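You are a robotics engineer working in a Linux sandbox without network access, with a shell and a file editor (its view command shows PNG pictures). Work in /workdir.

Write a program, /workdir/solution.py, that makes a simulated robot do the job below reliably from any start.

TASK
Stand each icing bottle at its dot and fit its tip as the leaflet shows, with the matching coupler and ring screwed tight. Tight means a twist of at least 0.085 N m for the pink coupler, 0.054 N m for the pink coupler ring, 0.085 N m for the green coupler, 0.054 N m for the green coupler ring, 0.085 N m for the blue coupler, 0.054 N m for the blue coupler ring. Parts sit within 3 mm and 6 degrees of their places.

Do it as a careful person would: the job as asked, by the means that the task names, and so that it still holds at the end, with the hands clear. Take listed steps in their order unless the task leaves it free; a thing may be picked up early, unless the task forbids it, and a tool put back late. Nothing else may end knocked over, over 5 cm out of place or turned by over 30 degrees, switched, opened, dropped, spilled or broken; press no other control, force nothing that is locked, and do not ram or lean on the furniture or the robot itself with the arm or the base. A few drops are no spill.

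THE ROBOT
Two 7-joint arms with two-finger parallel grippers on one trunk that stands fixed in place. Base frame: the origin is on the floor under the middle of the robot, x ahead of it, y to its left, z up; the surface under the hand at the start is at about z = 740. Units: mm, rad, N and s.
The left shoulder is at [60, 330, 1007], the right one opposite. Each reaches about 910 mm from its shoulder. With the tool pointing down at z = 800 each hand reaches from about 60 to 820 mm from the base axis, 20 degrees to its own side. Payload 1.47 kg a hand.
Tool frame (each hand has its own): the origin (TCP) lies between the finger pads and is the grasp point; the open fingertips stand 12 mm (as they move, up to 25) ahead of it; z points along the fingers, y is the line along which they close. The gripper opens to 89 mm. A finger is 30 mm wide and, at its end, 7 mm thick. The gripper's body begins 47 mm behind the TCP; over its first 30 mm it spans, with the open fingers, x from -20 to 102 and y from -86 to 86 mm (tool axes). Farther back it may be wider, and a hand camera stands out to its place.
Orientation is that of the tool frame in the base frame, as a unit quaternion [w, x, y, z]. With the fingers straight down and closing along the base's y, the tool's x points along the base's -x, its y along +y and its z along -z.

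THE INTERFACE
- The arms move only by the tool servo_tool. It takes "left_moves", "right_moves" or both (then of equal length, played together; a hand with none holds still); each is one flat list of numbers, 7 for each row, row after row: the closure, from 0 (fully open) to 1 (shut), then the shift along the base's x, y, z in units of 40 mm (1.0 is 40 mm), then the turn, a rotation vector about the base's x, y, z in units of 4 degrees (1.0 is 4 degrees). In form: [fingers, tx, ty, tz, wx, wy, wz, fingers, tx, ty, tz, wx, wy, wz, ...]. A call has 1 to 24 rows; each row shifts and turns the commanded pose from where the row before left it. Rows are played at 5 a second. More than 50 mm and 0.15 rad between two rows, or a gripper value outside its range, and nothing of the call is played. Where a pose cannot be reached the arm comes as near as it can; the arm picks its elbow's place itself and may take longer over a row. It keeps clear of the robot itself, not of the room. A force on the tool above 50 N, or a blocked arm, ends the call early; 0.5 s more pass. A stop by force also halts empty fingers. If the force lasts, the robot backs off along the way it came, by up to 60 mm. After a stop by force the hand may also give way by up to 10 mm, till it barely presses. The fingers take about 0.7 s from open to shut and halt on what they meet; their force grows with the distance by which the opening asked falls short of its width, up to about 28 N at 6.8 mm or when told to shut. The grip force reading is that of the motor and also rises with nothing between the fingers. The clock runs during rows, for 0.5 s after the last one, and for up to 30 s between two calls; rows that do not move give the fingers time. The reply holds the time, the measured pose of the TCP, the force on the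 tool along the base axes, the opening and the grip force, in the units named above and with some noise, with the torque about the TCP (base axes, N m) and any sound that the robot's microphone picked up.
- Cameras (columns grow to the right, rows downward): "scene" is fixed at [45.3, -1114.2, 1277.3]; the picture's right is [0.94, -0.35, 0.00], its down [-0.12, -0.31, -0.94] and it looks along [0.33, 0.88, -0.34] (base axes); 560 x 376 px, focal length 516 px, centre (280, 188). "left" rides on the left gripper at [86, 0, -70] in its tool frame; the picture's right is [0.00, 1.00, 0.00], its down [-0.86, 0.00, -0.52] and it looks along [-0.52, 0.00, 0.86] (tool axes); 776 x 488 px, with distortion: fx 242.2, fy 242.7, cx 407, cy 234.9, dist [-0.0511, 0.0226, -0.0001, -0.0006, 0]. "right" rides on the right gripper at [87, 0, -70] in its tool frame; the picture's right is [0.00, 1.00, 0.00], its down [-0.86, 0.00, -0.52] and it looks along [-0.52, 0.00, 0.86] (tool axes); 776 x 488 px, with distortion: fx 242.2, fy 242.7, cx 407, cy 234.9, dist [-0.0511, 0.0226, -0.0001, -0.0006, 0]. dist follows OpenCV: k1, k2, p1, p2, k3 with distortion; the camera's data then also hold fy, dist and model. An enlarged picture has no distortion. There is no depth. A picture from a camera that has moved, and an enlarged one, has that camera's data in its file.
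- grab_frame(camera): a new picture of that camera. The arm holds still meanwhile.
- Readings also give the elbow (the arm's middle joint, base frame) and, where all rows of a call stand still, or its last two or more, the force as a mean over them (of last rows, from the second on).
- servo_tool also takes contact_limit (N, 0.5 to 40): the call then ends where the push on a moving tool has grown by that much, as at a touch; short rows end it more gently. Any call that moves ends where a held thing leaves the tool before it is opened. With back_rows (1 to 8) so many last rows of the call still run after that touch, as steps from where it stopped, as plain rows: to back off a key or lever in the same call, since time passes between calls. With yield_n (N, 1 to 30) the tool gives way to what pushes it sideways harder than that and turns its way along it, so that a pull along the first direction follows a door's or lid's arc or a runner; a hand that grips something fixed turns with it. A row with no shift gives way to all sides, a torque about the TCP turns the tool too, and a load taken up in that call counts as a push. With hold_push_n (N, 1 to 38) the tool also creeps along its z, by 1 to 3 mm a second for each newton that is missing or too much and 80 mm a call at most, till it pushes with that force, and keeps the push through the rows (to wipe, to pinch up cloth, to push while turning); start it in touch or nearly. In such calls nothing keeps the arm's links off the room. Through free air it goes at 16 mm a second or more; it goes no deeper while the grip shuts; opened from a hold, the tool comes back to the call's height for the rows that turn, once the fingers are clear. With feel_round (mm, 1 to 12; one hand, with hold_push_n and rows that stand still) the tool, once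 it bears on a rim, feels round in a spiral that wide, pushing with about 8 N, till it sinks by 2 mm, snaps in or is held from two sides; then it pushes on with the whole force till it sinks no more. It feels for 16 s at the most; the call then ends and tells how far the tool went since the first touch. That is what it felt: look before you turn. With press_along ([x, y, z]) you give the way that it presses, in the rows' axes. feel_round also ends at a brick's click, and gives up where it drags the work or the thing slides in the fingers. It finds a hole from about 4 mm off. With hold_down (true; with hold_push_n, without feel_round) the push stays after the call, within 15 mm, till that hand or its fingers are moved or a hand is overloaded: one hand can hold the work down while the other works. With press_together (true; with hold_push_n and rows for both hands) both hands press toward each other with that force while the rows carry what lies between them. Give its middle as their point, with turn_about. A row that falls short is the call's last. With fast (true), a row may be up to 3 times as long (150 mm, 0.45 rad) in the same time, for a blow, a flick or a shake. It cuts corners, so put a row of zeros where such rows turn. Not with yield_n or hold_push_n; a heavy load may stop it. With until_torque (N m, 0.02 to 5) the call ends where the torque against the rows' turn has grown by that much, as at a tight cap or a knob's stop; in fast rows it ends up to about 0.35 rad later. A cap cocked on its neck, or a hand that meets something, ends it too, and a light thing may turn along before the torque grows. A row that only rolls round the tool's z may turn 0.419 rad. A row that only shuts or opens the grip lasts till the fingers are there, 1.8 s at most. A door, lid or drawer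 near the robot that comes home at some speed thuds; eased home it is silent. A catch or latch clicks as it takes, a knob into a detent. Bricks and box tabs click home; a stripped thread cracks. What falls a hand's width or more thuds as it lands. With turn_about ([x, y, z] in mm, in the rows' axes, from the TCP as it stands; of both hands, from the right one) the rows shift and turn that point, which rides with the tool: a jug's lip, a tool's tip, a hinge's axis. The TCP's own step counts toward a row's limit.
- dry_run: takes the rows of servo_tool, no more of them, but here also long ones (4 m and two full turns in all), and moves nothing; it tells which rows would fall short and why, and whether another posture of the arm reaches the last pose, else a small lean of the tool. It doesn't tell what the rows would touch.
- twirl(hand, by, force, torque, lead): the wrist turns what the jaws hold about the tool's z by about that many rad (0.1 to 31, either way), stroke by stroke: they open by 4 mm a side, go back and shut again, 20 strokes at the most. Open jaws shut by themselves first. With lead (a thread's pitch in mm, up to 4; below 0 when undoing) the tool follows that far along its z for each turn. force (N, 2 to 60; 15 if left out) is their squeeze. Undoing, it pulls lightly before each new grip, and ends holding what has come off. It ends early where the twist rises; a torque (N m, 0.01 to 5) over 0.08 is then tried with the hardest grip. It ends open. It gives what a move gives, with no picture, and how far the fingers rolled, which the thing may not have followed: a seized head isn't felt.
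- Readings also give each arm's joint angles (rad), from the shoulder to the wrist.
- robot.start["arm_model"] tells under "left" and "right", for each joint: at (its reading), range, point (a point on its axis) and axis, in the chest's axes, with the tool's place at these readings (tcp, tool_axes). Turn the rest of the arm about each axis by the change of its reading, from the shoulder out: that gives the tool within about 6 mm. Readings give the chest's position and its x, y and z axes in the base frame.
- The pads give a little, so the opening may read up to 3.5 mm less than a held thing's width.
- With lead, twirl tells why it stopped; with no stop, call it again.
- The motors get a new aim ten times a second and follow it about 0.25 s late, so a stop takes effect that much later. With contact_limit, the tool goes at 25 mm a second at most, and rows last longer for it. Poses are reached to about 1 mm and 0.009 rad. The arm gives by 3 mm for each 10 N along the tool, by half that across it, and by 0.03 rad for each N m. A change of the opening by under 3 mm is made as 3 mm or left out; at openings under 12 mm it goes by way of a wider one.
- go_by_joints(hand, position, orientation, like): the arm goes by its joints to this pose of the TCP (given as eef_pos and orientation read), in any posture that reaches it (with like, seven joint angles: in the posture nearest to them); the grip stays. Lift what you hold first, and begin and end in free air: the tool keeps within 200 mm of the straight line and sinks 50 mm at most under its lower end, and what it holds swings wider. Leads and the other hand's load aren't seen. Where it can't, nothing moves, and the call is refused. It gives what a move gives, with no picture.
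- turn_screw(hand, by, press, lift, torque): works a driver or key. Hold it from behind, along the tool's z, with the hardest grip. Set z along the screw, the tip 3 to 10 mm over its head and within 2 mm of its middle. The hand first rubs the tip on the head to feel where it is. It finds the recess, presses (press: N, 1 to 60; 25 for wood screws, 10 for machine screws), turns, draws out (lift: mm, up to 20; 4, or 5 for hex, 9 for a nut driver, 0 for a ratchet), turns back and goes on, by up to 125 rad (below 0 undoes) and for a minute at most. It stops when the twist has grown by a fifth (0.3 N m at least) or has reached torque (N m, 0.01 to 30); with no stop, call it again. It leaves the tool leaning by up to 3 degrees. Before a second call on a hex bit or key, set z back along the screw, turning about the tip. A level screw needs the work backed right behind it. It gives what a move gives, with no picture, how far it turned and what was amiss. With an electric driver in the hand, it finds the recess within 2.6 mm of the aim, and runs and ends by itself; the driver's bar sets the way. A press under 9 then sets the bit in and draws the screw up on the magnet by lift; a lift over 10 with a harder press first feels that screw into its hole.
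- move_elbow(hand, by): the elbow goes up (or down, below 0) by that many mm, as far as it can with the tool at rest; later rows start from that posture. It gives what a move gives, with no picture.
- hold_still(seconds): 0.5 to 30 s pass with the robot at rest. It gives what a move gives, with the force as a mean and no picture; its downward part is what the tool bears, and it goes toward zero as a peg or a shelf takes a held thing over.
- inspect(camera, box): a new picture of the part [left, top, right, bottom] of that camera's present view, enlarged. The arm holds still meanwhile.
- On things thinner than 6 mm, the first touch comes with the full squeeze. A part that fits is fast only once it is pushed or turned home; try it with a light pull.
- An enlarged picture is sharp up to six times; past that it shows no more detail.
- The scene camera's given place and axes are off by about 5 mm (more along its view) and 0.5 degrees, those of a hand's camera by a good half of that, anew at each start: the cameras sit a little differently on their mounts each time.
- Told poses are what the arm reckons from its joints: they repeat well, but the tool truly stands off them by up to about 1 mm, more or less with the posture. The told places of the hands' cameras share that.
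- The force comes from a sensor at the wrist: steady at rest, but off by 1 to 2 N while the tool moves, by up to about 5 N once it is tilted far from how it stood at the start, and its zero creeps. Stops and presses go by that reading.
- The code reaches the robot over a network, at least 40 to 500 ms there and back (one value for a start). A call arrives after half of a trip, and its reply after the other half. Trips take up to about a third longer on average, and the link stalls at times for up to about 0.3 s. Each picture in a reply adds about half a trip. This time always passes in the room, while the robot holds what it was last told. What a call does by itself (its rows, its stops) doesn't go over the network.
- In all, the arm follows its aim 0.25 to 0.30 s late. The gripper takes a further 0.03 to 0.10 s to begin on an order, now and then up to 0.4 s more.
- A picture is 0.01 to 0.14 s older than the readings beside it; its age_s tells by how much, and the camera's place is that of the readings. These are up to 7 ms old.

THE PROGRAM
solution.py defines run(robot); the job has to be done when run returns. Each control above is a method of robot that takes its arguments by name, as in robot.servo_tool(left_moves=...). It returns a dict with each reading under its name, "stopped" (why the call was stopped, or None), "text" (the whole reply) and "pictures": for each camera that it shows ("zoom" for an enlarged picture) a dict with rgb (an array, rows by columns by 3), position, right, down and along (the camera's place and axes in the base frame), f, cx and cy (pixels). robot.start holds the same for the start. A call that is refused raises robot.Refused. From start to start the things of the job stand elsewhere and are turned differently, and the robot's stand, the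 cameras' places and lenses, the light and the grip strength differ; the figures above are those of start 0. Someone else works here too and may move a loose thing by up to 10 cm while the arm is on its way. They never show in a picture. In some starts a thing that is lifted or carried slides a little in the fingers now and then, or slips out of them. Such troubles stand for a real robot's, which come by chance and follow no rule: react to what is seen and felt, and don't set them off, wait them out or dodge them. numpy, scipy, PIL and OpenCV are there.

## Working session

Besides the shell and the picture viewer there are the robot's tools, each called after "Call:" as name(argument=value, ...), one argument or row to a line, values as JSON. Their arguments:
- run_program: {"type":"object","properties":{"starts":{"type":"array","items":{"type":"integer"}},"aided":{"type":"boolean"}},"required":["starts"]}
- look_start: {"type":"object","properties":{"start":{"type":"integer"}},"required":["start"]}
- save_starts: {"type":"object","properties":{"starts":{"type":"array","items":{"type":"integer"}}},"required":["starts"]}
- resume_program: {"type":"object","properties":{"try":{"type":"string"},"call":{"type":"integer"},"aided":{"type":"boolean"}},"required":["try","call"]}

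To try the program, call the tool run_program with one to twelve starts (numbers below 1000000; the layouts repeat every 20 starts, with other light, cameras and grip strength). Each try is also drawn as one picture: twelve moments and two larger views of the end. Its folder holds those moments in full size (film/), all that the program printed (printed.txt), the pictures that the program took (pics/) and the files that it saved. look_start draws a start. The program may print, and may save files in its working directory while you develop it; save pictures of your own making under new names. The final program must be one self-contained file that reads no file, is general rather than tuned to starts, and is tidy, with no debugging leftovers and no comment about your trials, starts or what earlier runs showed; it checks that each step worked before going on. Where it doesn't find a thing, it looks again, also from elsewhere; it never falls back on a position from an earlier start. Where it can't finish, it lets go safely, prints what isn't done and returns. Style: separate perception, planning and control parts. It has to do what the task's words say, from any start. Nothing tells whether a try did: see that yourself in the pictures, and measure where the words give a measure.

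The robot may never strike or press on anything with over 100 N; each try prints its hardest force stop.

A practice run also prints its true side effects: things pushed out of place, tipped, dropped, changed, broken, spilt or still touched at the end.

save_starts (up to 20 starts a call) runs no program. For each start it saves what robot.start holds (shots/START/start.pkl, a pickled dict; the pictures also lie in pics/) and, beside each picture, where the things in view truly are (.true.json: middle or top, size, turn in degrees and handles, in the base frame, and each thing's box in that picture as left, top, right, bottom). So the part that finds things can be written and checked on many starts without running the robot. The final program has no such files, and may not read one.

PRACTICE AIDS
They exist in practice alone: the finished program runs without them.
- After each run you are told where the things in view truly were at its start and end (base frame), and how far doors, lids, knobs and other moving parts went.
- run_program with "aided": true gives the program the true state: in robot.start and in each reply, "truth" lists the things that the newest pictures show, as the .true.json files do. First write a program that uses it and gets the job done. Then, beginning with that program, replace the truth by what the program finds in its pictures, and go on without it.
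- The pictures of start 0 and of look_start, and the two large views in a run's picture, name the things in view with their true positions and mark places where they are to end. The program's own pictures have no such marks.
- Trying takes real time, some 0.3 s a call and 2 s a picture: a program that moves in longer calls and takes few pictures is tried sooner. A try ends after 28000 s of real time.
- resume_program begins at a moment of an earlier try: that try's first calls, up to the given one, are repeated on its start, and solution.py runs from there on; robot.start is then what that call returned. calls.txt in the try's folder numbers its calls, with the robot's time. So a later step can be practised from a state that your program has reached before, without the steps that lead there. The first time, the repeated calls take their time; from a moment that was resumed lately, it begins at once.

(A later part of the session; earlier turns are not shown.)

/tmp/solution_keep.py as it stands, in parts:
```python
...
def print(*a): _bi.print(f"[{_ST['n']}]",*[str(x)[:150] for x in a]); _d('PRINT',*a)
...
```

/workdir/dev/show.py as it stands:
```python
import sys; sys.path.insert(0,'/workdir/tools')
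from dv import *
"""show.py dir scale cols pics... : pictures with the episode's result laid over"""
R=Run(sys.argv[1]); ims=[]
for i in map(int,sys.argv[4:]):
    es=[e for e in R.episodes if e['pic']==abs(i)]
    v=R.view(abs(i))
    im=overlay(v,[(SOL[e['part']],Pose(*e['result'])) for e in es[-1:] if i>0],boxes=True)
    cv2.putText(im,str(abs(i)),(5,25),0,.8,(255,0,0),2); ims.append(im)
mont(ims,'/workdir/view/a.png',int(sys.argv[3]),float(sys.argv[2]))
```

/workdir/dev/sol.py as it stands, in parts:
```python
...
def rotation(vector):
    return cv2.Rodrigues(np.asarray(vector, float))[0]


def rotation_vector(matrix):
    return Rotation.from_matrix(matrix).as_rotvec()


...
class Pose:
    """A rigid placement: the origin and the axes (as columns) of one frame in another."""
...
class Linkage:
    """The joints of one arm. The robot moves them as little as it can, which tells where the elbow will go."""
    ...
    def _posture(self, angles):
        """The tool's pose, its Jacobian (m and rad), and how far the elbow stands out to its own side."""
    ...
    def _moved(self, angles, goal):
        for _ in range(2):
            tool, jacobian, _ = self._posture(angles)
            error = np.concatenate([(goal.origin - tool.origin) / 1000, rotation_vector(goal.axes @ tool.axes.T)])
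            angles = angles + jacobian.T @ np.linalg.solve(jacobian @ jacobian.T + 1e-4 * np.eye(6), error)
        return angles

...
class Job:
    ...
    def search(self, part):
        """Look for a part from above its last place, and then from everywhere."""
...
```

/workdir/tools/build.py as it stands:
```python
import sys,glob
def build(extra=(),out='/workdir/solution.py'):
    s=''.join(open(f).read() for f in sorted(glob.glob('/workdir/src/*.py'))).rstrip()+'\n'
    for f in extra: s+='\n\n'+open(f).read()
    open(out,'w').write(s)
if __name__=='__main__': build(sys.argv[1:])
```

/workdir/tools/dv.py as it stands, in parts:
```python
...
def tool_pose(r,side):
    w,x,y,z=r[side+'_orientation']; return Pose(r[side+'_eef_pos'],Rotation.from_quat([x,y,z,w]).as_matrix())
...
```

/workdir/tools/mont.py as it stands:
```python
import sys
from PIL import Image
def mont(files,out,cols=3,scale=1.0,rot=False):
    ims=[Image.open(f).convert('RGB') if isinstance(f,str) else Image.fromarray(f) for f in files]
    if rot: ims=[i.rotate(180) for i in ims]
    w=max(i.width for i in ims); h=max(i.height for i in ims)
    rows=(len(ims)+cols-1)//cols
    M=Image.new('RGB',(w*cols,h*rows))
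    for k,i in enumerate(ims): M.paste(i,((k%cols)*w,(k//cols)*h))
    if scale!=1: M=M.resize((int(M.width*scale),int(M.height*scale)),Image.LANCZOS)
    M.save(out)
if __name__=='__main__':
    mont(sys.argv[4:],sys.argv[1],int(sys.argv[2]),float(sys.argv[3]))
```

```bash
cd /workdir; python dev/show.py runs/033_start572 0.6 3 123 124 -187 191 197 198; cat src/30_views.py
```

```text
# ======================================================================================
# Perception: pictures, camera calibration and the fitting of models to pictures
# ======================================================================================

WOOD_CHROMA = np.array([0.24, 0.44], np.float32)


def ramp(value, low, high):
    return np.clip((value - low) / (high - low), 0, 1)


PAINTS = {  # how much a pixel looks like each paint, from log(R/G), log(G/B) and brightness
    "pink": lambda a, b, light: ramp(a, 0.3, 0.45) * ramp(a - b, 0.25, 0.5),
    "green": lambda a, b, light: ramp(-a, 0.0, 0.2) * ramp(b, 0.25, 0.45),
    "blue": lambda a, b, light: ramp(-a - b, 0.05, 0.3) * ramp(-b, -0.15, 0.0) * ramp(-a, -0.05, 0.05),
    "gold": lambda a, b, light: ramp(b, 0.66, 0.9) * ramp(a, 0.15, 0.28) * ramp(0.2 * b - a, -0.36, -0.28),
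    "copper": lambda a, b, light: ramp(a - 0.2 * b, 0.29, 0.38) * ramp(b - a, -0.15, 0.0),
    "white": lambda a, b, light: ramp(-np.abs(b - 0.05), -0.3, -0.2) * ramp(-np.abs(a - 0.05), -0.25, -0.15),
    "wood": lambda a, b, light: ramp(-np.abs(a - 0.27), -0.25, -0.2) * ramp(b, 0.2, 0.26) * ramp(light, 3.6, 3.8),
}


def camera_pose(picture):
    u, _, vt = np.linalg.svd(np.column_stack([picture["right"], picture["down"], picture["along"]]))
    return Pose(picture["position"], u @ vt)


class Camera:
    """A hand camera: its told mount, the correction to that mount, and its colour cast."""

    def __init__(self, picture, hand):
        self.mount = hand.inverse() @ camera_pose(picture)
        self.correction = Pose()
        self.cast = np.zeros(2, np.float32)
        self.size = np.array(picture["rgb"].shape[1::-1])
        self.focal = np.array([picture["f"], picture["fy"]])
        self.centre = np.array([picture["cx"], picture["cy"]]) - 0.5
        self.distortion = np.array(picture["dist"], float)
        self.matrix = np.array([[self.focal[0], 0, self.centre[0]], [0, self.focal[1], self.centre[1]], [0, 0, 1]])
        self.straighten = cv2.initUndistortRectifyMap(self.matrix, self.distortion, None, self.matrix,
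                                                      tuple(self.size), cv2.CV_32FC1)

    def box_around(self, hand, points):
        """The part of the picture, taken from this pose of the hand, that holds the points."""
        local = (hand @ self.mount @ self.correction).inward(points)
        local[:, 2] = np.maximum(local[:, 2], 20)
        pixels = cv2.projectPoints(local, np.zeros(3), np.zeros(3), self.matrix, self.distortion)[0][:, 0]
        half = self.size / 2 * np.clip(np.max(np.ptp(pixels, axis=0) / self.size), 1 / 5, 0.98)
        middle = np.clip((pixels.min(0) + pixels.max(0)) / 2, half + 1, self.size - half - 1)
        return [int(v) for v in (*(middle - half), *(middle + half))]


class View:
    """One picture of a hand camera, as a pinhole picture with a known pose."""

    def __init__(self, picture, camera, tcp, width):
        self.camera = camera
        self.hand = Pose(tcp, camera_pose(picture).axes @ camera.mount.axes.T)
        self.told = self.hand @ camera.mount
        self.focal = np.array([picture["f"], picture.get("fy", picture["f"])])
        self.centre = np.array([picture["cx"], picture["cy"]]) - 0.5
        self.rgb = picture["rgb"]
        if "dist" in picture:
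            self.rgb = cv2.remap(self.rgb, *camera.straighten, cv2.INTER_CUBIC, borderMode=cv2.BORDER_REPLICATE)
        self.size = np.array(self.rgb.shape[1::-1])
        self._fingers = hand_boxes(width)[:10]
        self._cache = {}

    @property
    def pose(self):
        return self.told @ self.camera.correction

    def project(self, points):
        local = self.pose.inward(points)
        return local[..., :2] / np.maximum(local[..., 2:], 1e-3) * self.focal + self.centre

    def rays(self, pixels):
        flat = (pixels - self.centre) / self.focal
        return np.concatenate([flat, np.ones_like(flat[..., :1])], -1)

    def pixels_per_mm(self, point):
        return self.focal[0] / max(self.pose.inward(point)[2], 20)

    def sample(self, image, points):
        pixels = np.clip(self.project(points), -10, 5000).astype(np.float32)
        return cv2.remap(image, pixels, None, cv2.INTER_LINEAR)

    def behind_hand(self, points):
        eye = self.hand.inward(self.pose.origin)
        rays = (self.hand.inward(points) - eye)[:, None, None]
        crossings = (self._fingers - eye) / np.where(np.abs(rays) < 1e-6, 1e-6, rays)
        enter, leave = crossings.min(2).max(2), crossings.max(2).min(2)
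        return ((enter < np.minimum(leave, 1)) & (leave > 0)).any(1)

    def shows(self, points, things):
        """Which points are in the picture and hidden neither by the hand nor by the things."""
        pixels = self.project(points)
        shown = np.all((pixels > 3) & (pixels < self.size - 4), axis=1) & ~self.behind_hand(points)
        for body, pose in things:
            if shown.any():
                shown[shown] = ~body.hides(pose.inward(points[shown]), pose.inward(self.pose.origin))
        return shown

    def _cached(self, key, make):
        if key not in self._cache:
            self._cache[key] = make()
        return self._cache[key]

    def clear(self):
        """A mask of the pixels that the hand does not cover."""
        def make():
            pixels = np.stack(np.meshgrid(*(np.arange(3, n, 6.0) for n in self.size)), -1)
            covered = self.behind_hand(self.pose.outward(self.rays(pixels).reshape(-1, 3) * 500))
            covered = cv2.dilate(covered.reshape(pixels.shape[:2]).astype(np.float32), np.ones((3, 3)))
            return 1 - cv2.resize(covered, tuple(self.size), interpolation=cv2.INTER_NEAREST)
        return self._cached("clear", make)

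    def channels(self, blur):
        """Log(R/G), log(G/B) and log brightness, smoothed by `blur` pixels."""
        red, green, blue = cv2.split(np.log(cv2.GaussianBlur(self.rgb.astype(np.float32), (0, 0), blur) + 6))
        return red - green - self.camera.cast[0], green - blue - self.camera.cast[1], (red + green + blue) / 3

    def paint(self, name):
        """How much each pixel looks like the paint, from 0 to 1."""
        def make():
            return self._steel() if name == "steel" else PAINTS[name](*self.channels(0.8))
        return self._cached(name, lambda: make() * self.clear())

    def _steel(self):
        """Steel mirrors the table; only its level faces show, as narrow patches greyer than the wood."""
        scale = self.focal[0] / (self.pose.origin[2] - TABLE)
        a, b, _ = self.channels(max(0.7, 0.4 * scale))
        around = cv2.morphologyEx(b, cv2.MORPH_CLOSE, np.ones((2 * round(7 * scale) + 1,) * 2))
        neutral = cv2.erode(ramp(-np.abs(a - 0.17), -0.3, -0.2), np.ones((5, 5)))
        return ramp(around - b, 0.06, 0.2) * ramp(around, 0.25, 0.35) * ramp(-around, -0.9, -0.75) * neutral

    def contrast(self, blur):
        """The products (xx, xy, yy) of the gradients, scaled so that any clear edge peaks near 1."""
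        def make():
            tensor = 0
            for channel, weight in zip(self.channels(blur), (1.5, 1.0, 0.7)):
                dx, dy = (cv2.Scharr(channel, -1, *order, scale=weight * blur / 12.8) for order in ((1, 0), (0, 1)))
                tensor = tensor + cv2.merge([dx * dx, dx * dy, dy * dy])
            strongest = cv2.dilate(tensor[..., 0] + tensor[..., 2], np.ones((2 * round(blur * 1.2) + 1,) * 2))
            return tensor / (strongest + 0.08 ** 2)[..., None]
        return self._cached(blur, make)


def level_colours(camera, views):
    """Set the camera's colour cast so that the table top has its usual colour."""
    camera.cast = np.zeros(2, np.float32)
    chroma = []
    for view in views:
        a, b, light = (channel[::4, ::4] for channel in view.channels(1.0))
        wooden = (a > 0.05) & (a < 0.6) & (b > 0.24) & (b < 1) & (light > 4) & (view.clear()[::4, ::4] > 0)
        chroma.append(np.column_stack([a[wooden], b[wooden]]))
    camera.cast = (np.median(np.concatenate(chroma), axis=0) - WOOD_CHROMA).astype(np.float32)


def level_grid(low, high, spacing, z):
    x, y = np.meshgrid(np.arange(low[0], high[0], spacing), np.arange(low[1], high[1], spacing), indexing="ij")
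    return np.dstack([x, y, np.full(x.shape, z)])


def grain_matches(views, reach):
    """Patches of the table's grain found in two views: the views, both rays and a weight matrix."""
    middle = np.mean([view.pose.origin for view in views], axis=0)
    grid = level_grid(middle - 420, middle + 420, 1.0, TABLE)
    half, margin, tops = 22, 60, []
    for view in views:
        grain = view.sample(view.channels(0.6)[2], grid)
        steep = np.linalg.norm(grid - view.pose.origin, axis=2) < 1.7 * (view.pose.origin[2] - TABLE)
        usable = ((view.sample(view.paint("wood"), grid) > 0.3) & steep).astype(np.uint8)
        tops.append((cv2.GaussianBlur(grain, (0, 0), 1.0) - cv2.GaussianBlur(grain, (0, 0), 5),
                     cv2.erode(cv2.medianBlur(usable, 5), np.ones((57, 57)), borderValue=0)))
    matches = []
    for (i, (first, first_usable)), (j, (second, second_usable)) in itertools.combinations(enumerate(tops), 2):
        cells = np.argwhere((first_usable & second_usable)[margin:-margin:30, margin:-margin:30]) * 30 + margin
        for x, y in cells:
            wide = half + reach
            scores = cv2.matchTemplate(second[x - wide:x + wide + 1, y - wide:y + wide + 1],
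                                       first[x - half:x + half + 1, y - half:y + half + 1], cv2.TM_CCOEFF_NORMED)
            _, best, _, (v, u) = cv2.minMaxLoc(scores)
            if best < 0.6 or min(u, v) == 0 or max(u, v) == 2 * reach:
                continue
            s = scores[u - 1:u + 2, v - 1:v + 2].astype(float)
            twist = (s[2, 0] + s[0, 2] - s[2, 2] - s[0, 0]) / 4
            curve = np.array([[2 * s[1, 1] - s[0, 1] - s[2, 1], twist], [twist, 2 * s[1, 1] - s[1, 0] - s[1, 2]]])
            if np.linalg.eigvalsh(curve)[0] < 1e-3:
                continue
            shift = np.linalg.solve(curve, [(s[2, 1] - s[0, 1]) / 2, (s[1, 2] - s[1, 0]) / 2]) + [u - reach, v - reach]
            matches.append((i, j, views[i].rays(views[i].project(grid[x, y])),
                            views[j].rays(views[j].project(grid[x, y] + [*shift, 0])),
                            np.linalg.cholesky(curve / (1.02 - best)).T))
    return matches


def calibrate(camera, views):
    """Correct the camera's mount so that all views agree on the grain of the table top."""
    told_axes = np.array([view.told.axes for view in views])
    told_origins = np.array([view.told.origin for view in views])
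    scale = np.concatenate([[5] * 3, [0.01] * 3, np.tile([0.15] * 3 + [0.0006] * 3, len(views))])
    unknowns = np.zeros(len(scale))

    def misfit(values, first, second, first_rays, second_rays, weights):
        mount, play = (values * scale)[:6], (values * scale)[6:].reshape(-1, 6)
        axes = Rotation.from_rotvec(play[:, 3:]).as_matrix() @ told_axes @ rotation(mount[3:])
        origins = told_origins + told_axes @ mount[:3] + play[:, :3]

        def on_table(index, rays):
            rays = np.einsum("nij,nj->ni", axes[index], rays)
            return origins[index, :2] + rays[:, :2] * (TABLE - origins[index, 2:]) / rays[:, 2:]

        gaps = np.einsum("nij,nj->ni", weights, on_table(first, first_rays) - on_table(second, second_rays)) / 0.15
        return np.concatenate([0.5 * (np.sign(gaps) * np.sqrt(np.log1p(gaps ** 2))).ravel(), values])

    for reach in (16, 4):
        matches = grain_matches(views, reach)
        if len(matches) < 20:
            return False
        columns = [np.array(column) for column in zip(*matches)]
        unknowns = least_squares(misfit, unknowns, args=columns, max_nfev=40).x
        camera.correction = Pose(unknowns[:3] * scale[:3], rotation(unknowns[3:6] * scale[3:6]))
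    return True
```

View /workdir/view/a.png

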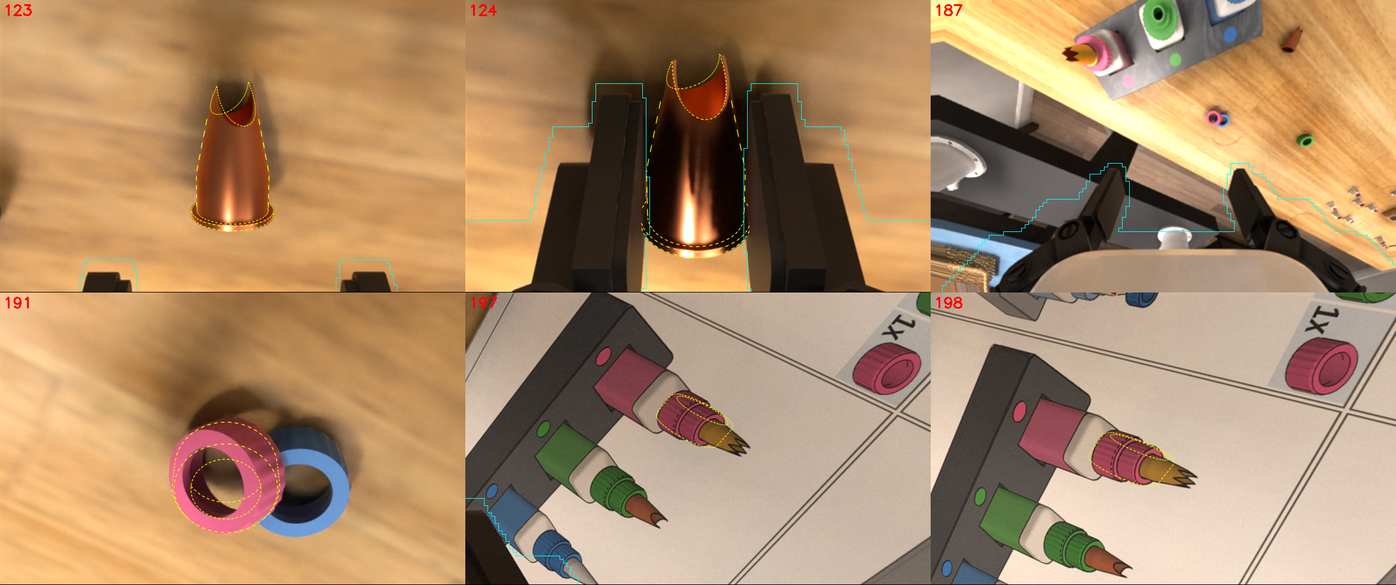

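```bash
cd /workdir; python dev/t32.py runs/033_start574 558 574 left "pink coupler" | cut -c1-220; python dev/t32.py runs/033_start574 604 636 right "pink coupler" | cut -c1-220; cat dev/t21.py
```

```text
559 servo 5 [  0.32   0.2  -34.65] [495.1 121.4 812. ] [0.2, -1.0, -0.3] [0.13, 0.0, 0.11] 54.0 ([494.0, 118.0, 754.0], 122, None) 
560 servo 8 [  0.     0.   -31.35] [494.9 121.9 780.4] [0.2, -0.9, -0.3] [0.11, 0.02, 0.1] 54.0 ([494.0, 118.0, 754.0], 122, None) 
561 servo 3 [ 0.  0. -3.] [494.9 121.4 777.4] [0.1, -0.9, -0.2] [0.11, 0.01, 0.09] 54.0 ([494.0, 118.0, 754.0], 122, None) 
562 servo 3 [ 0.63 -1.29  0.87] [495.5 120.3 778.9] [0.2, -1.0, -0.2] [0.12, 0.02, 0.1] 54.0 ([494.0, 118.0, 754.0], 122, None) 
563 servo 3 [ 0.21 -0.52 -0.18] [495.4 119.1 778.6] [0.2, -0.8, -0.1] [0.08, 0.02, 0.09] 54.0 ([494.0, 118.0, 754.0], 122, None) 
564 servo 3 [0.28 0.32 0.03] [496.6 119.9 778.6] [0.2, -1.0, -0.3] [0.13, 0.0, 0.1] 54.0 ([494.0, 118.0, 754.0], 122, None) 
565 servo 1 [0. 0. 0.] [496.6 119.9 778.6] [0.0, -1.0, -0.2] [0.12, 0.0, 0.09] 35.3 ([494.0, 118.0, 754.0], 122, None) 
567 servo 18 [17.57 14.06 30.06] [513.6 134.  808.6] [0.1, -0.4, -0.5] [0.03, 0.07, -0.04] 35.3 ([493.0, 120.0, 807.0], 43, None) 
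568 servo 23 [  0.    0.  -42.5] [514.  134.5 772.2] [0.0, -0.5, 0.7] [0.09, 0.02, -0.03] 35.3 ([493.0, 120.0, 771.0], 43, None) stopped in row 21 (left hand): the force on the tool changed by as much as was asked; the c
569 servo 1 [0. 0. 0.] [513.8 134.4 772.2] [0.2, -0.4, -0.2] [0.05, 0.06, -0.05] 48.4 ([462.0, 89.0, 754.0], 123, None) 
570 servo 4 [ 0.    0.   58.58] [514.  134.3 831.4] [0.2, -0.6, -0.2] [0.06, 0.06, -0.06] 48.4 ([462.0, 89.0, 754.0], 123, None) 
571 servo 12 [-20.61 -13.82 129.22] [492.8 120.6 960.2] [0.1, -0.8, -0.3] [0.13, 0.03, -0.01] 88.4 ([462.0, 89.0, 754.0], 123, None) 
573 servo 9 [ -30.99  -31.47 -120.  ] [462.3  89.3 840.4] [0.0, -0.8, -0.1] [0.12, 0.02, 0.0] 88.4 ([462.0, 89.0, 754.0], 123, None) 
605 servo 5 [ -0.24   0.2  -34.65] [305.4  -0.8 813.1] [-0.1, 3.4, 0.2] [-0.37, -0.02, 0.24] 53.6 ([306.0, -3.0, 754.0], 123, None) 
606 servo 8 [  0.     0.   -31.35] [305.5  -0.3 781.7] [-0.3, 3.2, 0.3] [-0.35, -0.05, 0.22] 53.6 ([306.0, -3.0, 754.0], 123, None) 
607 servo 3 [ 0.  0. -3.] [305.3  -0.5 778.8] [-0.2, 3.4, 0.2] [-0.36, -0.04, 0.24] 53.6 ([306.0, -3.0, 754.0], 123, None) 
608 servo 3 [-0.49 -0.21 -0.11] [305.3  -0.5 778.8] [-0.5, 3.5, 0.2] [-0.37, -0.07, 0.23] 53.6 ([306.0, -3.0, 754.0], 123, None) 
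609 servo 3 [-0.49 -0.21 -0.11] [304.4  -1.3 778.8] [-0.1, 3.5, 0.1] [-0.37, -0.01, 0.27] 53.6 ([306.0, -3.0, 754.0], 123, None) 
610 servo 3 [ 0.14  0.35 -0.11] [304.4  -1.3 778.8] [-0.2, 3.3, 0.1] [-0.36, -0.02, 0.24] 53.6 ([306.0, -3.0, 754.0], 123, None) 
611 servo 1 [0. 0. 0.] [304.4  -1.3 778.9] [-0.4, 3.5, 0.4] [-0.38, -0.06, 0.24] 35.6 ([306.0, -3.0, 755.0], 123, None) 
613 servo 18 [-15.49  15.62  31.11] [289.6  14.4 810.1] [-0.7, -0.6, -0.5] [0.04, -0.1, 0.08] 35.6 ([307.0, -2.0, 808.0], 44, None) 
614 servo 23 [  0.    0.  -42.5] [289.2  14.6 769. ] [-0.2, -0.8, 0.7] [0.04, -0.1, 0.1] 35.6 ([307.0, -2.0, 767.0], 44, None) 
615 servo 1 [0. 0. 0.] [289.1  14.6 769. ] [-0.5, -0.7, -0.3] [0.07, -0.07, 0.07] 48.4 ([341.0, -19.0, 754.0], 123, None) 
616 servo 4 [ 0.    0.   59.97] [289.2  14.7 828.4] [-0.6, -0.5, -0.6] [0.02, -0.09, 0.05] 48.4 ([341.0, -19.0, 754.0], 123, None) 
617 servo 15 [ 19.15 -17.26 133.12] [309.   -2.  961.4] [-0.4, 0.5, 0.4] [-0.08, -0.04, -0.01] 88.4 ([341.0, -19.0, 754.0], 123, None) 
619 servo 13 [  34.44  -16.87 -120.  ] [343.  -18.6 841.2] [-0.4, 0.4, 0.3] [-0.08, -0.05, 0.0] 88.4 ([341.0, -19.0, 754.0], 123, None) 
622 servo 3 [-6.19  6.45  6.61] [336.9 -12.5 847.9] [-0.2, 0.4, 0.3] [-0.06, -0.02, -0.01] 54.4 ([341.0, -19.0, 754.0], 123, None) 
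627 servo 6 [  0.18   0.1  -38.51] [336.9 -12.5 809. ] [-0.1, 0.3, 0.7] [-0.04, -0.02, -0.02] 54.4 ([341.0, -19.0, 754.0], 123, None) 
628 servo 7 [  0.     0.   -27.49] [336.8 -12.1 781.6] [-0.1, 0.3, 0.6] [-0.05, -0.02, 0.01] 54.4 ([341.0, -19.0, 754.0], 123, None) 
629 servo 3 [ 0.  0. -3.] [336.8 -12.2 778.2] [-0.3, 0.5, 1.0] [-0.08, -0.05, 0.01] 54.4 ([341.0, -19.0, 754.0], 123, None) 
630 servo 3 [-0.66 -0.44 -0.41] [335.9 -12.1 778.5] [-0.1, 0.6, 0.7] [-0.08, -0.01, 0.01] 54.4 ([341.0, -19.0, 754.0], 123, None) 
631 servo 3 [-0.03 -0.51 -0.62] [335.6 -13.1 777.2] [-0.1, 0.5, 0.6] [-0.07, -0.01, 0.0] 54.4 ([341.0, -19.0, 754.0], 123, None) 
632 servo 3 [0.18 0.19 0.29] [336.7 -13.2 778.4] [0.0, 0.3, 0.5] [-0.04, 0.01, 0.0] 54.4 ([341.0, -19.0, 754.0], 123, None) 
633 servo 1 [0. 0. 0.] [336.6 -13.2 778.4] [-0.2, 0.4, 0.3] [-0.05, -0.02, 0.0] 35.6 ([341.0, -19.0, 755.0], 123, None) 
635 servo 14 [156.8  142.33  40.25] [470.  107.8 834.2] [0.2, 0.4, 0.3] [-0.06, 0.02, 0.0] 35.6 ([470.0, 100.0, 810.0], 123, None) 
636 servo 4 [0. 0. 0.] [469.6 107.6 834.7] [-0.3, 0.4, 0.3] [-0.05, -0.04, 0.0] 35.6 ([469.0, 100.0, 811.0], 123, None) 
import sys,pickle,numpy as np
np.set_printoptions(suppress=True,precision=2,linewidth=200)
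L=pickle.load(open(sys.argv[1]+'/log.pkl','rb')); a,b,side=int(sys.argv[2]),int(sys.argv[3]),sys.argv[4]; n=0
for name,k,e in L['log']:
    if isinstance(e,str):
        if a<=n<=b: print('REFUSED',name,{x:np.array(y).reshape(-1,7)[:3] for x,y in k.items()})
        continue
    n+=1
    if a<=n<=b and side+'_eef_pos' in e and name!='dry_run' and (side+'_moves' in k or k.get('hand')==side):
        print(n,name[:6],len(k.get(side+'_moves',[]))//7,np.round(e[side+'_eef_pos']),np.array(e[side+'_joint angles']),np.round(e[side+'_elbow']),(e['stopped'] or '')[:50])
```

```bash
cd /workdir; python dev/t21.py runs/033_start574 436 455 left | cut -c1-220; python dev/t21.py runs/033_start574 622 640 right | cut -c1-220; cat src/10_geometry.py | sed -n 55,102p
```

```text
445 servo_ 11 [522. 222. 879.] [-1.79 -0.31  1.97  2.15  0.36  0.91 -1.08] [ 131.  235. 1280.] 
447 servo_ 11 [483. 257. 914.] [-1.81  0.15  2.02  2.27 -0.18  0.95 -0.43] [ 100.  364. 1300.] stopped in row 5 (left hand): the arm was blocked 
448 go_by_ 0 [483. 257. 914.] [-2.73  0.07  2.91  2.28 -0.03  0.93 -0.55] [  93.  329. 1303.] 
449 go_by_ 0 [483. 257. 914.] [-2.73  0.07  2.91  2.28 -0.03  0.93 -0.55] [  93.  329. 1303.] 
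450 servo_ 5 [442. 294. 954.] [-2.65  0.29  2.77  2.35 -0.12  1.06 -0.22] [  37.  364. 1302.] stopped in row 5 (left hand): the arm was blocked 
451 go_by_ 0 [442. 295. 954.] [-2.54  0.3   2.67  2.35 -0.16  1.07 -0.19] [  39.  373. 1301.] stopped (left hand): the arm was blocked (forearm 
452 go_by_ 0 [443. 299. 951.] [-2.63  0.28  2.75  2.36 -0.13  1.06 -0.21] [  39.  365. 1302.] stopped (left hand): the arm was blocked (forearm 
453 servo_ 7 [445. 298. 954.] [-2.61  0.28  2.72  2.34 -0.14  1.07 -0.38] [  40.  366. 1302.] stopped in row 4 (left hand): the arm was blocked 
454 go_by_ 0 [445. 303. 950.] [-2.57  0.28  2.68  2.35 -0.16  1.06 -0.38] [  42.  369. 1301.] stopped (left hand): the arm was blocked (forearm 
455 go_by_ 0 [445. 304. 950.] [-2.63  0.27  2.73  2.35 -0.14  1.06 -0.39] [  41.  365. 1302.] stopped (left hand): the arm was blocked (forearm 
622 servo_ 3 [337. -12. 848.] [ 2.5  -0.48 -1.61  2.35 -0.64  0.88 -0.92] [ 202. -370. 1266.] 
627 servo_ 6 [337. -12. 809.] [ 2.66 -0.5  -1.81  2.37 -0.72  0.78 -0.86] [ 218. -355. 1258.] 
628 servo_ 7 [337. -12. 782.] [ 2.77 -0.55 -1.94  2.37 -0.81  0.73 -0.81] [ 235. -346. 1247.] 
629 servo_ 3 [337. -12. 778.] [ 2.78 -0.55 -1.96  2.37 -0.82  0.73 -0.8 ] [ 237. -345. 1246.] 
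630 servo_ 3 [336. -12. 778.] [ 2.78 -0.55 -1.95  2.37 -0.82  0.73 -0.8 ] [ 236. -345. 1246.] 
631 servo_ 3 [336. -13. 777.] [ 2.77 -0.55 -1.96  2.38 -0.82  0.72 -0.8 ] [ 237. -346. 1246.] 
632 servo_ 3 [337. -13. 778.] [ 2.77 -0.55 -1.95  2.37 -0.82  0.72 -0.8 ] [ 236. -346. 1246.] 
633 servo_ 1 [337. -13. 778.] [ 2.77 -0.55 -1.95  2.37 -0.82  0.72 -0.8 ] [ 236. -346. 1246.] 
635 servo_ 14 [470. 108. 834.] [ 3.06 -1.36 -1.58  1.54 -1.36  1.56 -0.  ] [ 350. -301. 1067.] 
636 servo_ 4 [470. 108. 835.] [ 3.06 -1.36 -1.58  1.55 -1.36  1.56 -0.01] [ 350. -301. 1067.] 
637 servo_ 10 [335. -14. 817.] [ 2.58 -1.42 -1.46  2.3  -1.39  1.54 -0.5 ] [ 332. -441. 1056.] 
638 servo_ 23 [335. -14. 778.] [ 2.58 -1.45 -1.56  2.31 -1.48  1.49 -0.49] [ 334. -440. 1043.] stopped in row 23 (right hand): the force on the t
639 servo_ 1 [335. -14. 778.] [ 2.58 -1.45 -1.56  2.31 -1.48  1.49 -0.49] [ 334. -440. 1043.] 
640 servo_ 4 [334. -14. 816.] [ 2.57 -1.41 -1.47  2.3  -1.38  1.53 -0.5 ] [ 331. -441. 1061.] 
    def inward(self, points):
        return (np.asarray(points, float) - self.origin) @ self.axes

    def shifted(self, by):
        return Pose(self.origin + by, self.axes)

    @property
    def yaw(self):
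        return bearing(self.axes[:, 0])

    @property
    def lean(self):
        return math.acos(np.clip(self.axes[2, 2], -1, 1))


@dataclass(frozen=True)
class Stance:
    """A pose of a hand whose fingers close along a level line.

    `heading` is the direction of the camera's side of the hand. It is not wrapped, so it also
    says which way the wrist has rolled. `tilt` leans the fingers toward the heading.
    """
    point: np.ndarray
    heading: float
    tilt: float = 0.0

    @property
    def pose(self):
        axes = rotation([0, 0, self.heading]) @ rotation([0, -self.tilt, 0])
        return Pose(self.point, axes * [1, -1, -1])

    @property
    def height(self):
        return self.point[2]

    def shifted(self, by):
        return replace(self, point=self.point + by)

    def at_height(self, z):
        return replace(self, point=np.array([self.point[0], self.point[1], z]))

    def steps_to(self, goal, shift, turn):
        """Evenly spaced stances up to and including the goal."""
        way, roll, lean = goal.point - self.point, goal.heading - self.heading, goal.tilt - self.tilt
        count = max(1, math.ceil(max(np.linalg.norm(way) / shift, math.hypot(roll, lean) / turn)))
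        return [Stance(self.point + way * share, self.heading + roll * share, self.tilt + lean * share)
                for share in np.arange(1, count + 1) / count]
```

```bash
cd /workdir; cat > dev/t41.py <<'E'
import glob,re,sys
for d in sorted(glob.glob('runs/02[3-9]*')+glob.glob('runs/03*')+glob.glob('runs/04*')):
    try: L=open(d+'/detail.txt').read().split('\n')
    except: continue
    c=None
    for l in L:
        if ' choose ' in l: c=l
        if ' search ' in l and c and 'home=False' in c and c.split()[3:5]==l.split()[3:5] and sys.argv[1] in c:
            t=re.findall(r' t(-?\d+)',c)
            if t[0]!=t[1]: print(d[5:],c.split()[0],c.split()[5],t,abs(int(t[0])-int(t[1])),re.search(r'c[\d.]+ ',c[c.index('home'):]).group(0),'->',l[l.index('truth'):l.index('cpu')])
            c=None
E
for k in coupler ring bottle; do echo $k; python dev/t41.py $k; done
```

```text
coupler
023_start446 [170 right ['45', '-34'] 79 c33.7  -> truth [[413.0, 8.0, 757.0], 0] 
025_start449 [424 left ['-30', '49'] 79 c35.8  -> truth [[330.0, -48.0, 757.0], 0] 
025_start449 [566 right ['45', '-34'] 79 c33.8  -> truth [[360.0, -27.0, 754.0], 123] 
025_start449 [609 right ['-15', '64'] 79 c37.0  -> truth [[380.0, 75.0, 757.0], 0] 
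026_start526 [205 right ['60', '-19'] 79 c31.2  -> truth [[412.0, 2.0, 757.0], 0] 
032_start553 [219 right ['-30', '49'] 79 c33.2  -> truth [[525.0, -413.0, 757.0], 0] 
032_start556 [167 right ['-30', '49'] 79 c35.0  -> truth [[487.0, -106.0, 757.0], 0] 
033_start562 [358 left ['-30', '49'] 79 c32.1  -> truth [[494.0, -32.0, 754.0], 123] 
033_start562 [378 left ['60', '-19'] 79 c31.3  -> truth [[526.0, -5.0, 754.0], 123] 
033_start562 [399 right ['-30', '49'] 79 c33.5  -> truth [[549.0, 40.0, 754.0], 123] 
033_start563 [290 right ['45', '-34'] 79 c34.5  -> truth [[379.0, 31.0, 757.0], 0] 
033_start564 [204 left ['45', '-34'] 79 c33.2  -> truth [[444.0, 55.0, 754.0], 123] 
033_start564 [250 left ['60', '-19'] 79 c32.8  -> truth [[414.0, 7.0, 757.0], 0] 
033_start574 [558 left ['45', '-34'] 79 c32.8  -> truth [[462.0, 89.0, 754.0], 123] 
033_start574 [604 right ['45', '-34'] 79 c33.7  -> truth [[341.0, -19.0, 754.0], 123] 
033_start576 [595 right ['60', '-19'] 79 c39.0  -> truth [[462.0, 221.0, 757.0], 180] 
033_start579 [284 right ['60', '-19'] 79 c33.3  -> truth [[453.0, 79.0, 757.0], 0] 
ring
023_start440 [452 right ['60', '-30'] 90 c26.6  -> truth [[521.0, -229.0, 755.0], 90] 
023_start440 [471 right ['60', '-8'] 68 c25.7  -> truth [[521.0, -227.0, 746.0], 0] 
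023_start443 [497 right ['60', '-30'] 90 c26.6  -> truth [[520.0, -420.0, 754.0], 90] 
023_start443 [520 right ['60', '-8'] 68 c25.7  -> truth [[520.0, -418.0, 746.0], 0] 
023_start446 [524 right ['45', '0'] 45 c25.6  -> truth [[439.0, -406.0, 746.0], 0] 
023_start446 [600 right ['45', '0'] 45 c26.3  -> truth [[396.0, -288.0, 746.0], 0] 
023_start446 [706 left ['60', '-7'] 67 c25.9  -> truth [[442.0, 81.0, 746.0], 0] 
023_start451 [422 right ['30', '-15'] 45 c28.1  -> truth [[502.0, -199.0, 746.0], 0] 
023_start451 [515 right ['-30', '60'] 90 c26.3  -> truth [[544.0, -245.0, 746.0], 180] 
023_start451 [538 right ['-30', '50'] 80 c29.1  -> truth [[545.0, -250.0, 755.0], 90] 
023_start451 [560 right ['-30', '38'] 68 c26.4  -> truth [[541.0, -257.0, 746.0], 0] 
033_start562 [706 right ['60', '-30'] 90 c26.9  -> truth [[520.0, -262.0, 755.0], 90] 
033_start562 [727 right ['60', '-8'] 68 c26.2  -> truth [[520.0, -263.0, 746.0], 0] 
033_start565 [570 right ['60', '-30'] 90 c26.9  -> truth [[459.0, -238.0, 755.0], 90] 
033_start565 [589 right ['45', '0'] 45 c26.1  -> truth [[463.0, -244.0, 746.0], 0] 
bottle
024_start427 [114 left ['60', '-30'] 90 c20.0  -> truth [[426.0, 90.0, 787.0], 0] 
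024_start429 [104 right ['60', '-30'] 90 c22.8  -> truth [[558.0, -215.0, 787.0], 0] 
025_start447 [110 right ['45', '-45'] 90 c20.3  -> truth [[397.0, 82.0, 762.0], 90] 
025_start447 [128 left ['45', '-38'] 83 c25.6  -> truth [[397.0, 89.0, 787.0], 0] 
025_start447 [245 left ['45', '-45'] 90 c25.6  -> truth [[343.0, -66.0, 768.0], 90] 
025_start447 [309 left ['45', '-45'] 90 c25.6  -> truth [[343.0, -66.0, 768.0], 90] 
025_start449 [95 left ['45', '-45'] 90 c19.8  -> truth [[311.0, 58.0, 787.0], 0] 
025_start449 [188 left ['45', '-45'] 90 c21.0  -> truth [[417.0, 139.0, 787.0], 0] 
025_start449 [297 left ['60', '-30'] 90 c19.2  -> truth [[429.0, 132.0, 787.0], 0] 
026_start521 [618 left ['45', '-45'] 90 c19.8  -> truth [[431.0, 40.0, 787.0], 0] 
026_start531 [57 left ['60', '-37'] 97 c35.2  -> truth [[476.0, 142.0, 787.0], 0] 
032_start555 [129 right ['45', '-45'] 90 c22.5  -> truth [[360.0, 58.0, 787.0], 0] 
033_start562 [164 right ['-15', '75'] 90 c19.1  -> truth [[490.0, -151.0, 787.0], 0] 
033_start572 [78 right ['-30', '60'] 90 c19.4  -> truth [[410.0, -52.0, 787.0], 0] 
033_start572 [170 right ['-30', '60'] 90 c19.1  -> truth [[411.0, -49.0, 787.0], 0] 
033_start576 [82 right ['45', '-38'] 83 c23.9  -> truth [[458.0, -104.0, 787.0], 0] 
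```

```bash
cd /workdir; cat > dev/t42.py <<'E'
import sys; sys.path.insert(0,'/workdir/tools')
from dv import *
d=sys.argv[1]; L=pickle.load(open(d+'/log.pkl','rb')); S=L['start']; side=sys.argv[4]; a,b=int(sys.argv[2]),int(sys.argv[3])
print(np.array(S['arm_model'][side]['range']))
K=Linkage(S['arm_model'][side],S['chest position']); last=S; n=0
for name,k,e in L['log']:
    if isinstance(e,str): continue
    n+=1
    if a<=n<=b and name=='servo_tool' and side+'_moves' in k:
        q=np.array(last[side+'_joint angles']); P=tool_pose(last,side); ys=[]
        for r in np.array(k[side+'_moves']).reshape(-1,7):
            P=Pose(P.origin+r[1:4]*40,rotation(np.radians(r[4:]*4))@P.axes); q=K._moved(q,P); ys.append(round(K._posture(q)[2]))
        print(n,P.origin,'pred',q,ys,'\n    real',np.array(e[side+'_joint angles']),e[side+'_elbow'][1],(e['stopped'] or '')[:40])
    if a<=n<=b and name=='go_by_joints': print(n,'gbj',np.array(k['like']),np.array(e[side+'_joint angles']),e[side+'_elbow'][1])
    if 'left_eef_pos' in e and name!='dry_run': last=e
E
python dev/t42.py runs/033_start574 434 458 left; grep -l "fell short" runs/02[4-9]*/detail.txt runs/03*/detail.txt;  grep -l "blocked" runs/02[4-9]*/detail.txt runs/03*/detail.txt
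```

```text
[[-3.05  3.05]
 [-2.02  2.06]
 [-3.05  3.05]
 [-0.05  3.16]
 [-3.05  3.05]
 [-1.66  3.11]
 [-3.05  3.05]]
443 gbj [ 0.91 -0.14 -0.58  2.11 -0.08  1.16  0.53] [-1.05 -0.76  0.77  2.36  0.51  1.41 -0.53] 160.0
445 [522.08 221.53 878.8 ] pred [-1.79 -0.32  1.97  2.14  0.37  0.91 -1.08] [169, 179, 191, 204, 219, 239, 267, 252, 233, 233, 233] 
    real [-1.79 -0.31  1.97  2.15  0.36  0.91 -1.08] 235.0 
447 [ 389.62  341.67 1009.  ] pred [-1.14 -0.83  0.82  2.35  0.57  1.45 -0.59] [263, 323, 197, 187, 176, 165, 156, 147, 139, 139, 139] 
    real [-1.81  0.15  2.02  2.27 -0.18  0.95 -0.43] 364.1 stopped in row 5 (left hand): the arm wa
448 gbj [-2.98  0.07  3.15  2.28 -0.01  0.94 -0.56] [-2.73  0.07  2.91  2.28 -0.03  0.93 -0.55] 329.0
449 gbj [-2.95  0.07  3.12  2.28 -0.01  0.93 -0.56] [-2.73  0.07  2.91  2.28 -0.03  0.93 -0.55] 329.0
450 [436.42 298.65 961.9 ] pred [-2.8   0.31  2.91  2.36 -0.08  1.08 -0.22] [339, 348, 355, 355, 355] 
    real [-2.65  0.29  2.77  2.35 -0.12  1.06 -0.22] 364.0 stopped in row 5 (left hand): the arm wa
451 gbj [-3.17  0.27  3.26  2.36  0.03  1.06 -0.35] [-2.54  0.3   2.67  2.35 -0.16  1.07 -0.19] 373.0
452 gbj [-3.07  0.27  3.16  2.36  0.    1.06 -0.33] [-2.63  0.28  2.75  2.36 -0.13  1.06 -0.21] 365.2
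453 [446.88 278.6  965.42] pred [-2.54  0.29  2.71  2.31 -0.14  1.1  -0.72] [366, 367, 368, 369, 369, 369, 369] 
    real [-2.61  0.28  2.72  2.34 -0.14  1.07 -0.38] 366.0 stopped in row 4 (left hand): the arm wa
454 gbj [-3.03  0.26  3.12  2.35 -0.02  1.06 -0.48] [-2.57  0.28  2.68  2.35 -0.16  1.06 -0.38] 369.1
455 gbj [-2.99  0.25  3.07  2.35 -0.04  1.05 -0.48] [-2.63  0.27  2.73  2.35 -0.14  1.06 -0.39] 365.0
456 [462.4  216.65 939.9 ] pred [-2.46  0.15  2.76  2.27 -0.07  1.01 -0.89] [362, 358, 354, 348, 342, 342, 342] 
    real [-2.29  0.16  2.58  2.27 -0.1   1.02 -0.86] 350.0 
457 gbj [-2.6   0.14  2.89  2.27 -0.05  1.02 -0.91] [-2.41  0.15  2.7   2.27 -0.08  1.02 -0.88] 344.1
458 [480. 130. 930.] pred [-2.31 -0.03  2.75  2.12  0.01  0.99 -1.42] [337, 329, 320, 311, 302, 302, 302] 
    real [-2.24 -0.03  2.68  2.12  0.02  1.   -1.43] 300.0 
runs/025_start449/detail.txt
runs/026_start521/detail.txt
runs/033_start574/detail.txt
runs/025_start447/detail.txt
runs/026_start521/detail.txt
runs/033_start574/detail.txt
```

```bash
cd /workdir; cat > dev/t43.py <<'E'
import sys; sys.path.insert(0,'/workdir/tools')
from dv import *
moves=[]
for f in sorted(glob.glob('runs/03[123]*/log.pkl')):
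    L=pickle.load(open(f,'rb')); S=L['start']; last=S; n=0
    K={s:Linkage(S['arm_model'][s],S['chest position']) for s in ('left','right')}
    for name,k,e in L['log']:
        if isinstance(e,str): continue
        n+=1
        for side in K:
            if name=='servo_tool' and side+'_moves' in k and not e['stopped']:
                R=np.array(k[side+'_moves']).reshape(-1,7)
                if np.abs(R[:,1:]).sum()>5: moves.append((f[5:17],n,side,K[side],np.array(last[side+'_joint angles']),tool_pose(last,side),R,np.array(e[side+'_joint angles']),abs(e[side+'_elbow'][1])))
        if 'left_eef_pos' in e and name!='dry_run': last=e
print(len(moves))
def moved(K,q,goal,damp,it):
    for _ in range(it):
        tool,J,_=K._posture(q)
        err=np.concatenate([(goal.origin-tool.origin)/1000,rotation_vector(goal.axes@tool.axes.T)])
        q=q+J.T@np.linalg.solve(J@J.T+damp*np.eye(6),err)
    return q
sel=[m for m in moves if abs(m[4][1])<0.45 or abs(m[7][1])<0.45][::3]; print(len(sel))
for sub,damp,it in ((1,1e-4,2),(1,1e-3,2),(2,1e-3,1),(3,1e-4,1),(2,3e-3,2),(2,1e-3,2)):
    E=[]
    for f,n,side,K,q,P,R,qr,y in sel:
        for r in R:
            if not np.abs(r[1:]).sum(): continue
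            for _ in range(sub):
                P=Pose(P.origin+r[1:4]*40/sub,rotation(np.radians(r[4:]*4/sub))@P.axes); q=moved(K,q,P,damp,it)
        E.append(K._posture(q)[2]-y)
    E=np.array(E); print(sub,damp,it,np.percentile(E,[0,1,5,50,95,99,100]),(E<-15).sum(),flush=True)
Q=np.array([m[7] for m in moves]); print(np.percentile(np.abs(Q),[50,90,99,100],axis=0))
E
timeout 550 python dev/t43.py
```

```text
2554
625
1 0.0001 2 [-25.91  -8.52  -2.78  -0.03   2.99   6.71  13.42] 2
1 0.001 2 [-25.88  -6.71  -2.67  -0.04   2.84   6.04   9.36] 1
2 0.001 1 [-25.8   -4.77  -2.54  -0.01   2.75   4.51   8.27] 1
3 0.0001 1 [-25.8   -5.57  -2.42  -0.04   2.71   4.46   8.46] 1
2 0.003 2 [-25.79  -5.64  -2.48  -0.03   2.67   4.09   8.26] 1
2 0.001 2 [-25.82  -5.08  -2.51  -0.03   2.66   4.6    8.27] 1
[[0.35 0.36 0.4  2.11 0.13 1.06 0.74]
 [1.36 0.77 1.31 2.41 0.64 1.33 2.26]
 [2.58 1.23 2.34 2.75 1.19 1.6  2.56]
 [3.06 1.67 2.78 3.08 1.48 1.99 2.77]]
```

```bash
cd /workdir; grep -E "fell short|blocked" runs/025_start44[79]/detail.txt runs/026_start521/detail.txt | cut -c1-130 | head -12; cat > dev/t44.py <<'E'
import sys,glob,pickle,numpy as np
for f in sorted(glob.glob(sys.argv[1]+'/log.pkl')):
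    L=pickle.load(open(f,'rb')); n=0; out={'left':[],'right':[]}
    for name,k,e in L['log']:
        if isinstance(e,str): continue
        n+=1
        if 'left_eef_pos' in e and name!='dry_run':
            for s in out:
                q=np.abs(e[s+'_joint angles']); out[s].append((n,max(q[0],q[2])))
    txt=''
    for s,a in out.items():
        a=np.array(a); w=a[:,1]>2.2; st=a[1:,0][w[1:]&~w[:-1]].astype(int)
        if len(st): txt+=f' {s} max {a[:,1].max():.2f} share {w.mean():.2f} from {st[:6]}'
    if txt: print(f[5:17],txt)
E
python dev/t44.py "runs/03*"; sed -i 's/q=K._moved(q,P); ys/q=K._moved(q,P); ys/' dev/t42.py
```

```text
runs/025_start447/detail.txt:[399 742s] STOP servo_tool stopped in row 3 (left hand): the arm was blocked (forearm on something ou
runs/025_start447/detail.txt:[400 742s] STOP go_by_joints stopped (left hand): the arm was blocked; the commanded pose is now the 
runs/025_start447/detail.txt:[409 761s] STOP servo_tool stopped in row 16 (left hand): the arm was blocked (forearm on something o
runs/025_start449/detail.txt:[335 573s] PRINT blue bottle: the arm fell short
runs/025_start449/detail.txt:[440 751s] PRINT pink coupler: the arm fell short
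runs/026_start521/detail.txt:[522 1099s] STOP servo_tool stopped in row 6 (left hand): the arm was blocked (forearm on something o
runs/026_start521/detail.txt:[655 1313s] PRINT blue bottle: the arm fell short
030_start542  left max 2.74 share 0.16 from [31 62]
031_start548  right max 2.24 share 0.03 from [80]
031_start550  left max 2.28 share 0.04 from [177]
032_start551  right max 2.68 share 0.20 from [247]
032_start556  left max 3.06 share 0.19 from [157 224]
032_start562  left max 2.73 share 0.04 from [31 62 71 78 82]
033_start562  left max 2.74 share 0.17 from [ 31  60 110 135 299 323]
033_start563  left max 2.51 share 0.00 from [592] right max 2.88 share 0.18 from [366 382 415 439 705 727]
033_start574  left max 2.91 share 0.07 from [110 448 567 580 589 732] right max 3.06 share 0.26 from [ 48 431 616 619 802]
033_start576  left max 2.66 share 0.03 from [185 248 253 264 270 275] right max 2.33 share 0.01 from [596]
033_start579  right max 2.44 share 0.01 from [293]
```

```bash
cd /workdir; cp -r src src_v4; cat > dev/t45.py <<'E'
import sys,glob,pickle,collections,numpy as np
C=collections.defaultdict(collections.Counter); names=set(); S=[]
for f in sorted(glob.glob('runs/02[3-9]*/log.pkl')+glob.glob('runs/03*/log.pkl')):
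    L=pickle.load(open(f,'rb')); seen=set()
    for t in L['start'].get('truth') or []: names.add(t['name'])
    for name,k,e in L['log']:
        if not isinstance(e,str):
            for t in e.get('truth') or []: names.add(t['name'])
    for e in L['episodes']:
        t=e['truth']
        if t and e['f']=='match_near' and t['tilt']>5: seen.add((e['part'][0] if e['part'][0]!='tip' else t['name'],t['tilt'],t['centre'][2],e['part'][1]))
        if t:
            H={'bottle':94,'coupler':35,'tip':34,'ring':13}[e['part'][0]]
            mid=e['result'][0]+e['result'][1][:,2]*H/2
            S.append((e['part'][0] if e['part'][0]!='tip' else t['name'],e['f'],np.linalg.norm(mid-t['centre']),*e['score'],f[5:17],e['pic']))
    for s in seen: C[s[0]][s[1:3]]+=1
for k,v in C.items(): print(k,sorted(v.items()))
print(names)
def old(n,e,p,s): return s>.3 and e>.3 and (p>.3 or e>(.38 if 'steel' in n else .5))
def new(n,e,p,s): return s>.3 and e>.3 and p>=np.interp(e,[.3,.38 if 'steel' in n else .5],[.3,0])
print(len(S))
for n,f,err,e,p,s,d,pic in S:
    if new(n,e,p,s)!=old(n,e,p,s): print(n,f,round(err,1),np.round([e,p,s],2),d,pic)
E
python dev/t45.py | cut -c1-600
```

```text
ring [((34, 754.0), 1), ((90, 754.0), 1), ((90, 755.0), 8), ((180, 746.0), 5)]
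gold star tip [((100, 748.0), 3), ((180, 757.0), 1)]
steel round tip [((105, 747.0), 2), ((106, 747.0), 4), ((114, 749.0), 1)]
coupler [((90, 762.0), 1), ((122, 754.0), 9), ((123, 754.0), 10), ((180, 757.0), 1)]
copper leaf tip [((101, 748.0), 3)]
bottle [((90, 762.0), 15), ((90, 768.0), 2), ((172, 788.0), 1), ((173, 788.0), 1), ((178, 787.0), 1), ((180, 787.0), 1)]
{'pink coupler', 'copper leaf tip', 'green icing bottle', 'icing bottle leaflet', 'green coupler', 'steel round tip', 'blue coupler ring', 'cookie stamp holder', 'pink coupler ring', 'pink icing bottle', 'blue icing bottle', 'gold star tip', 'letter o type', 'green coupler ring', 'icing bottle stand', 'letter a type', 'blue coupler'}
10727
copper leaf tip match_near 6.6 [0.49 0.27 0.48] 023_start451 142
coupler match_near 0.6 [0.43 0.18 0.94] 024_start427 30
steel round tip match_seated 2.6 [0.38 0.1  0.57] 026_start531 85
steel round tip match_gripped 4.5 [0.36 0.1  0.48] 030_start535 75
steel round tip match_gripped 5.2 [0.34 0.14 0.48] 030_start535 82
steel round tip match_gripped 6.3 [0.37 0.12 0.48] 030_start535 96
steel round tip match_gripped 6.3 [0.37 0.12 0.48] 030_start535 103
copper leaf tip match_near 3.2 [0.43 0.24 0.39] 033_start563 139
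copper leaf tip match_gripped 0.4 [0.45 0.2  0.96] 033_start572 124
copper leaf tip match_gripped 0.4 [0.45 0.2  0.96] 033_start572 131
copper leaf tip match_gripped 0.8 [0.41 0.18 0.95] 033_start572 138
copper leaf tip match_gripped 0.9 [0.48 0.2  0.96] 033_start572 145
copper leaf tip match_gripped 0.7 [0.5  0.2  0.96] 033_start572 152
copper leaf tip match_gripped 0.7 [0.5  0.19 0.96] 033_start572 159
```

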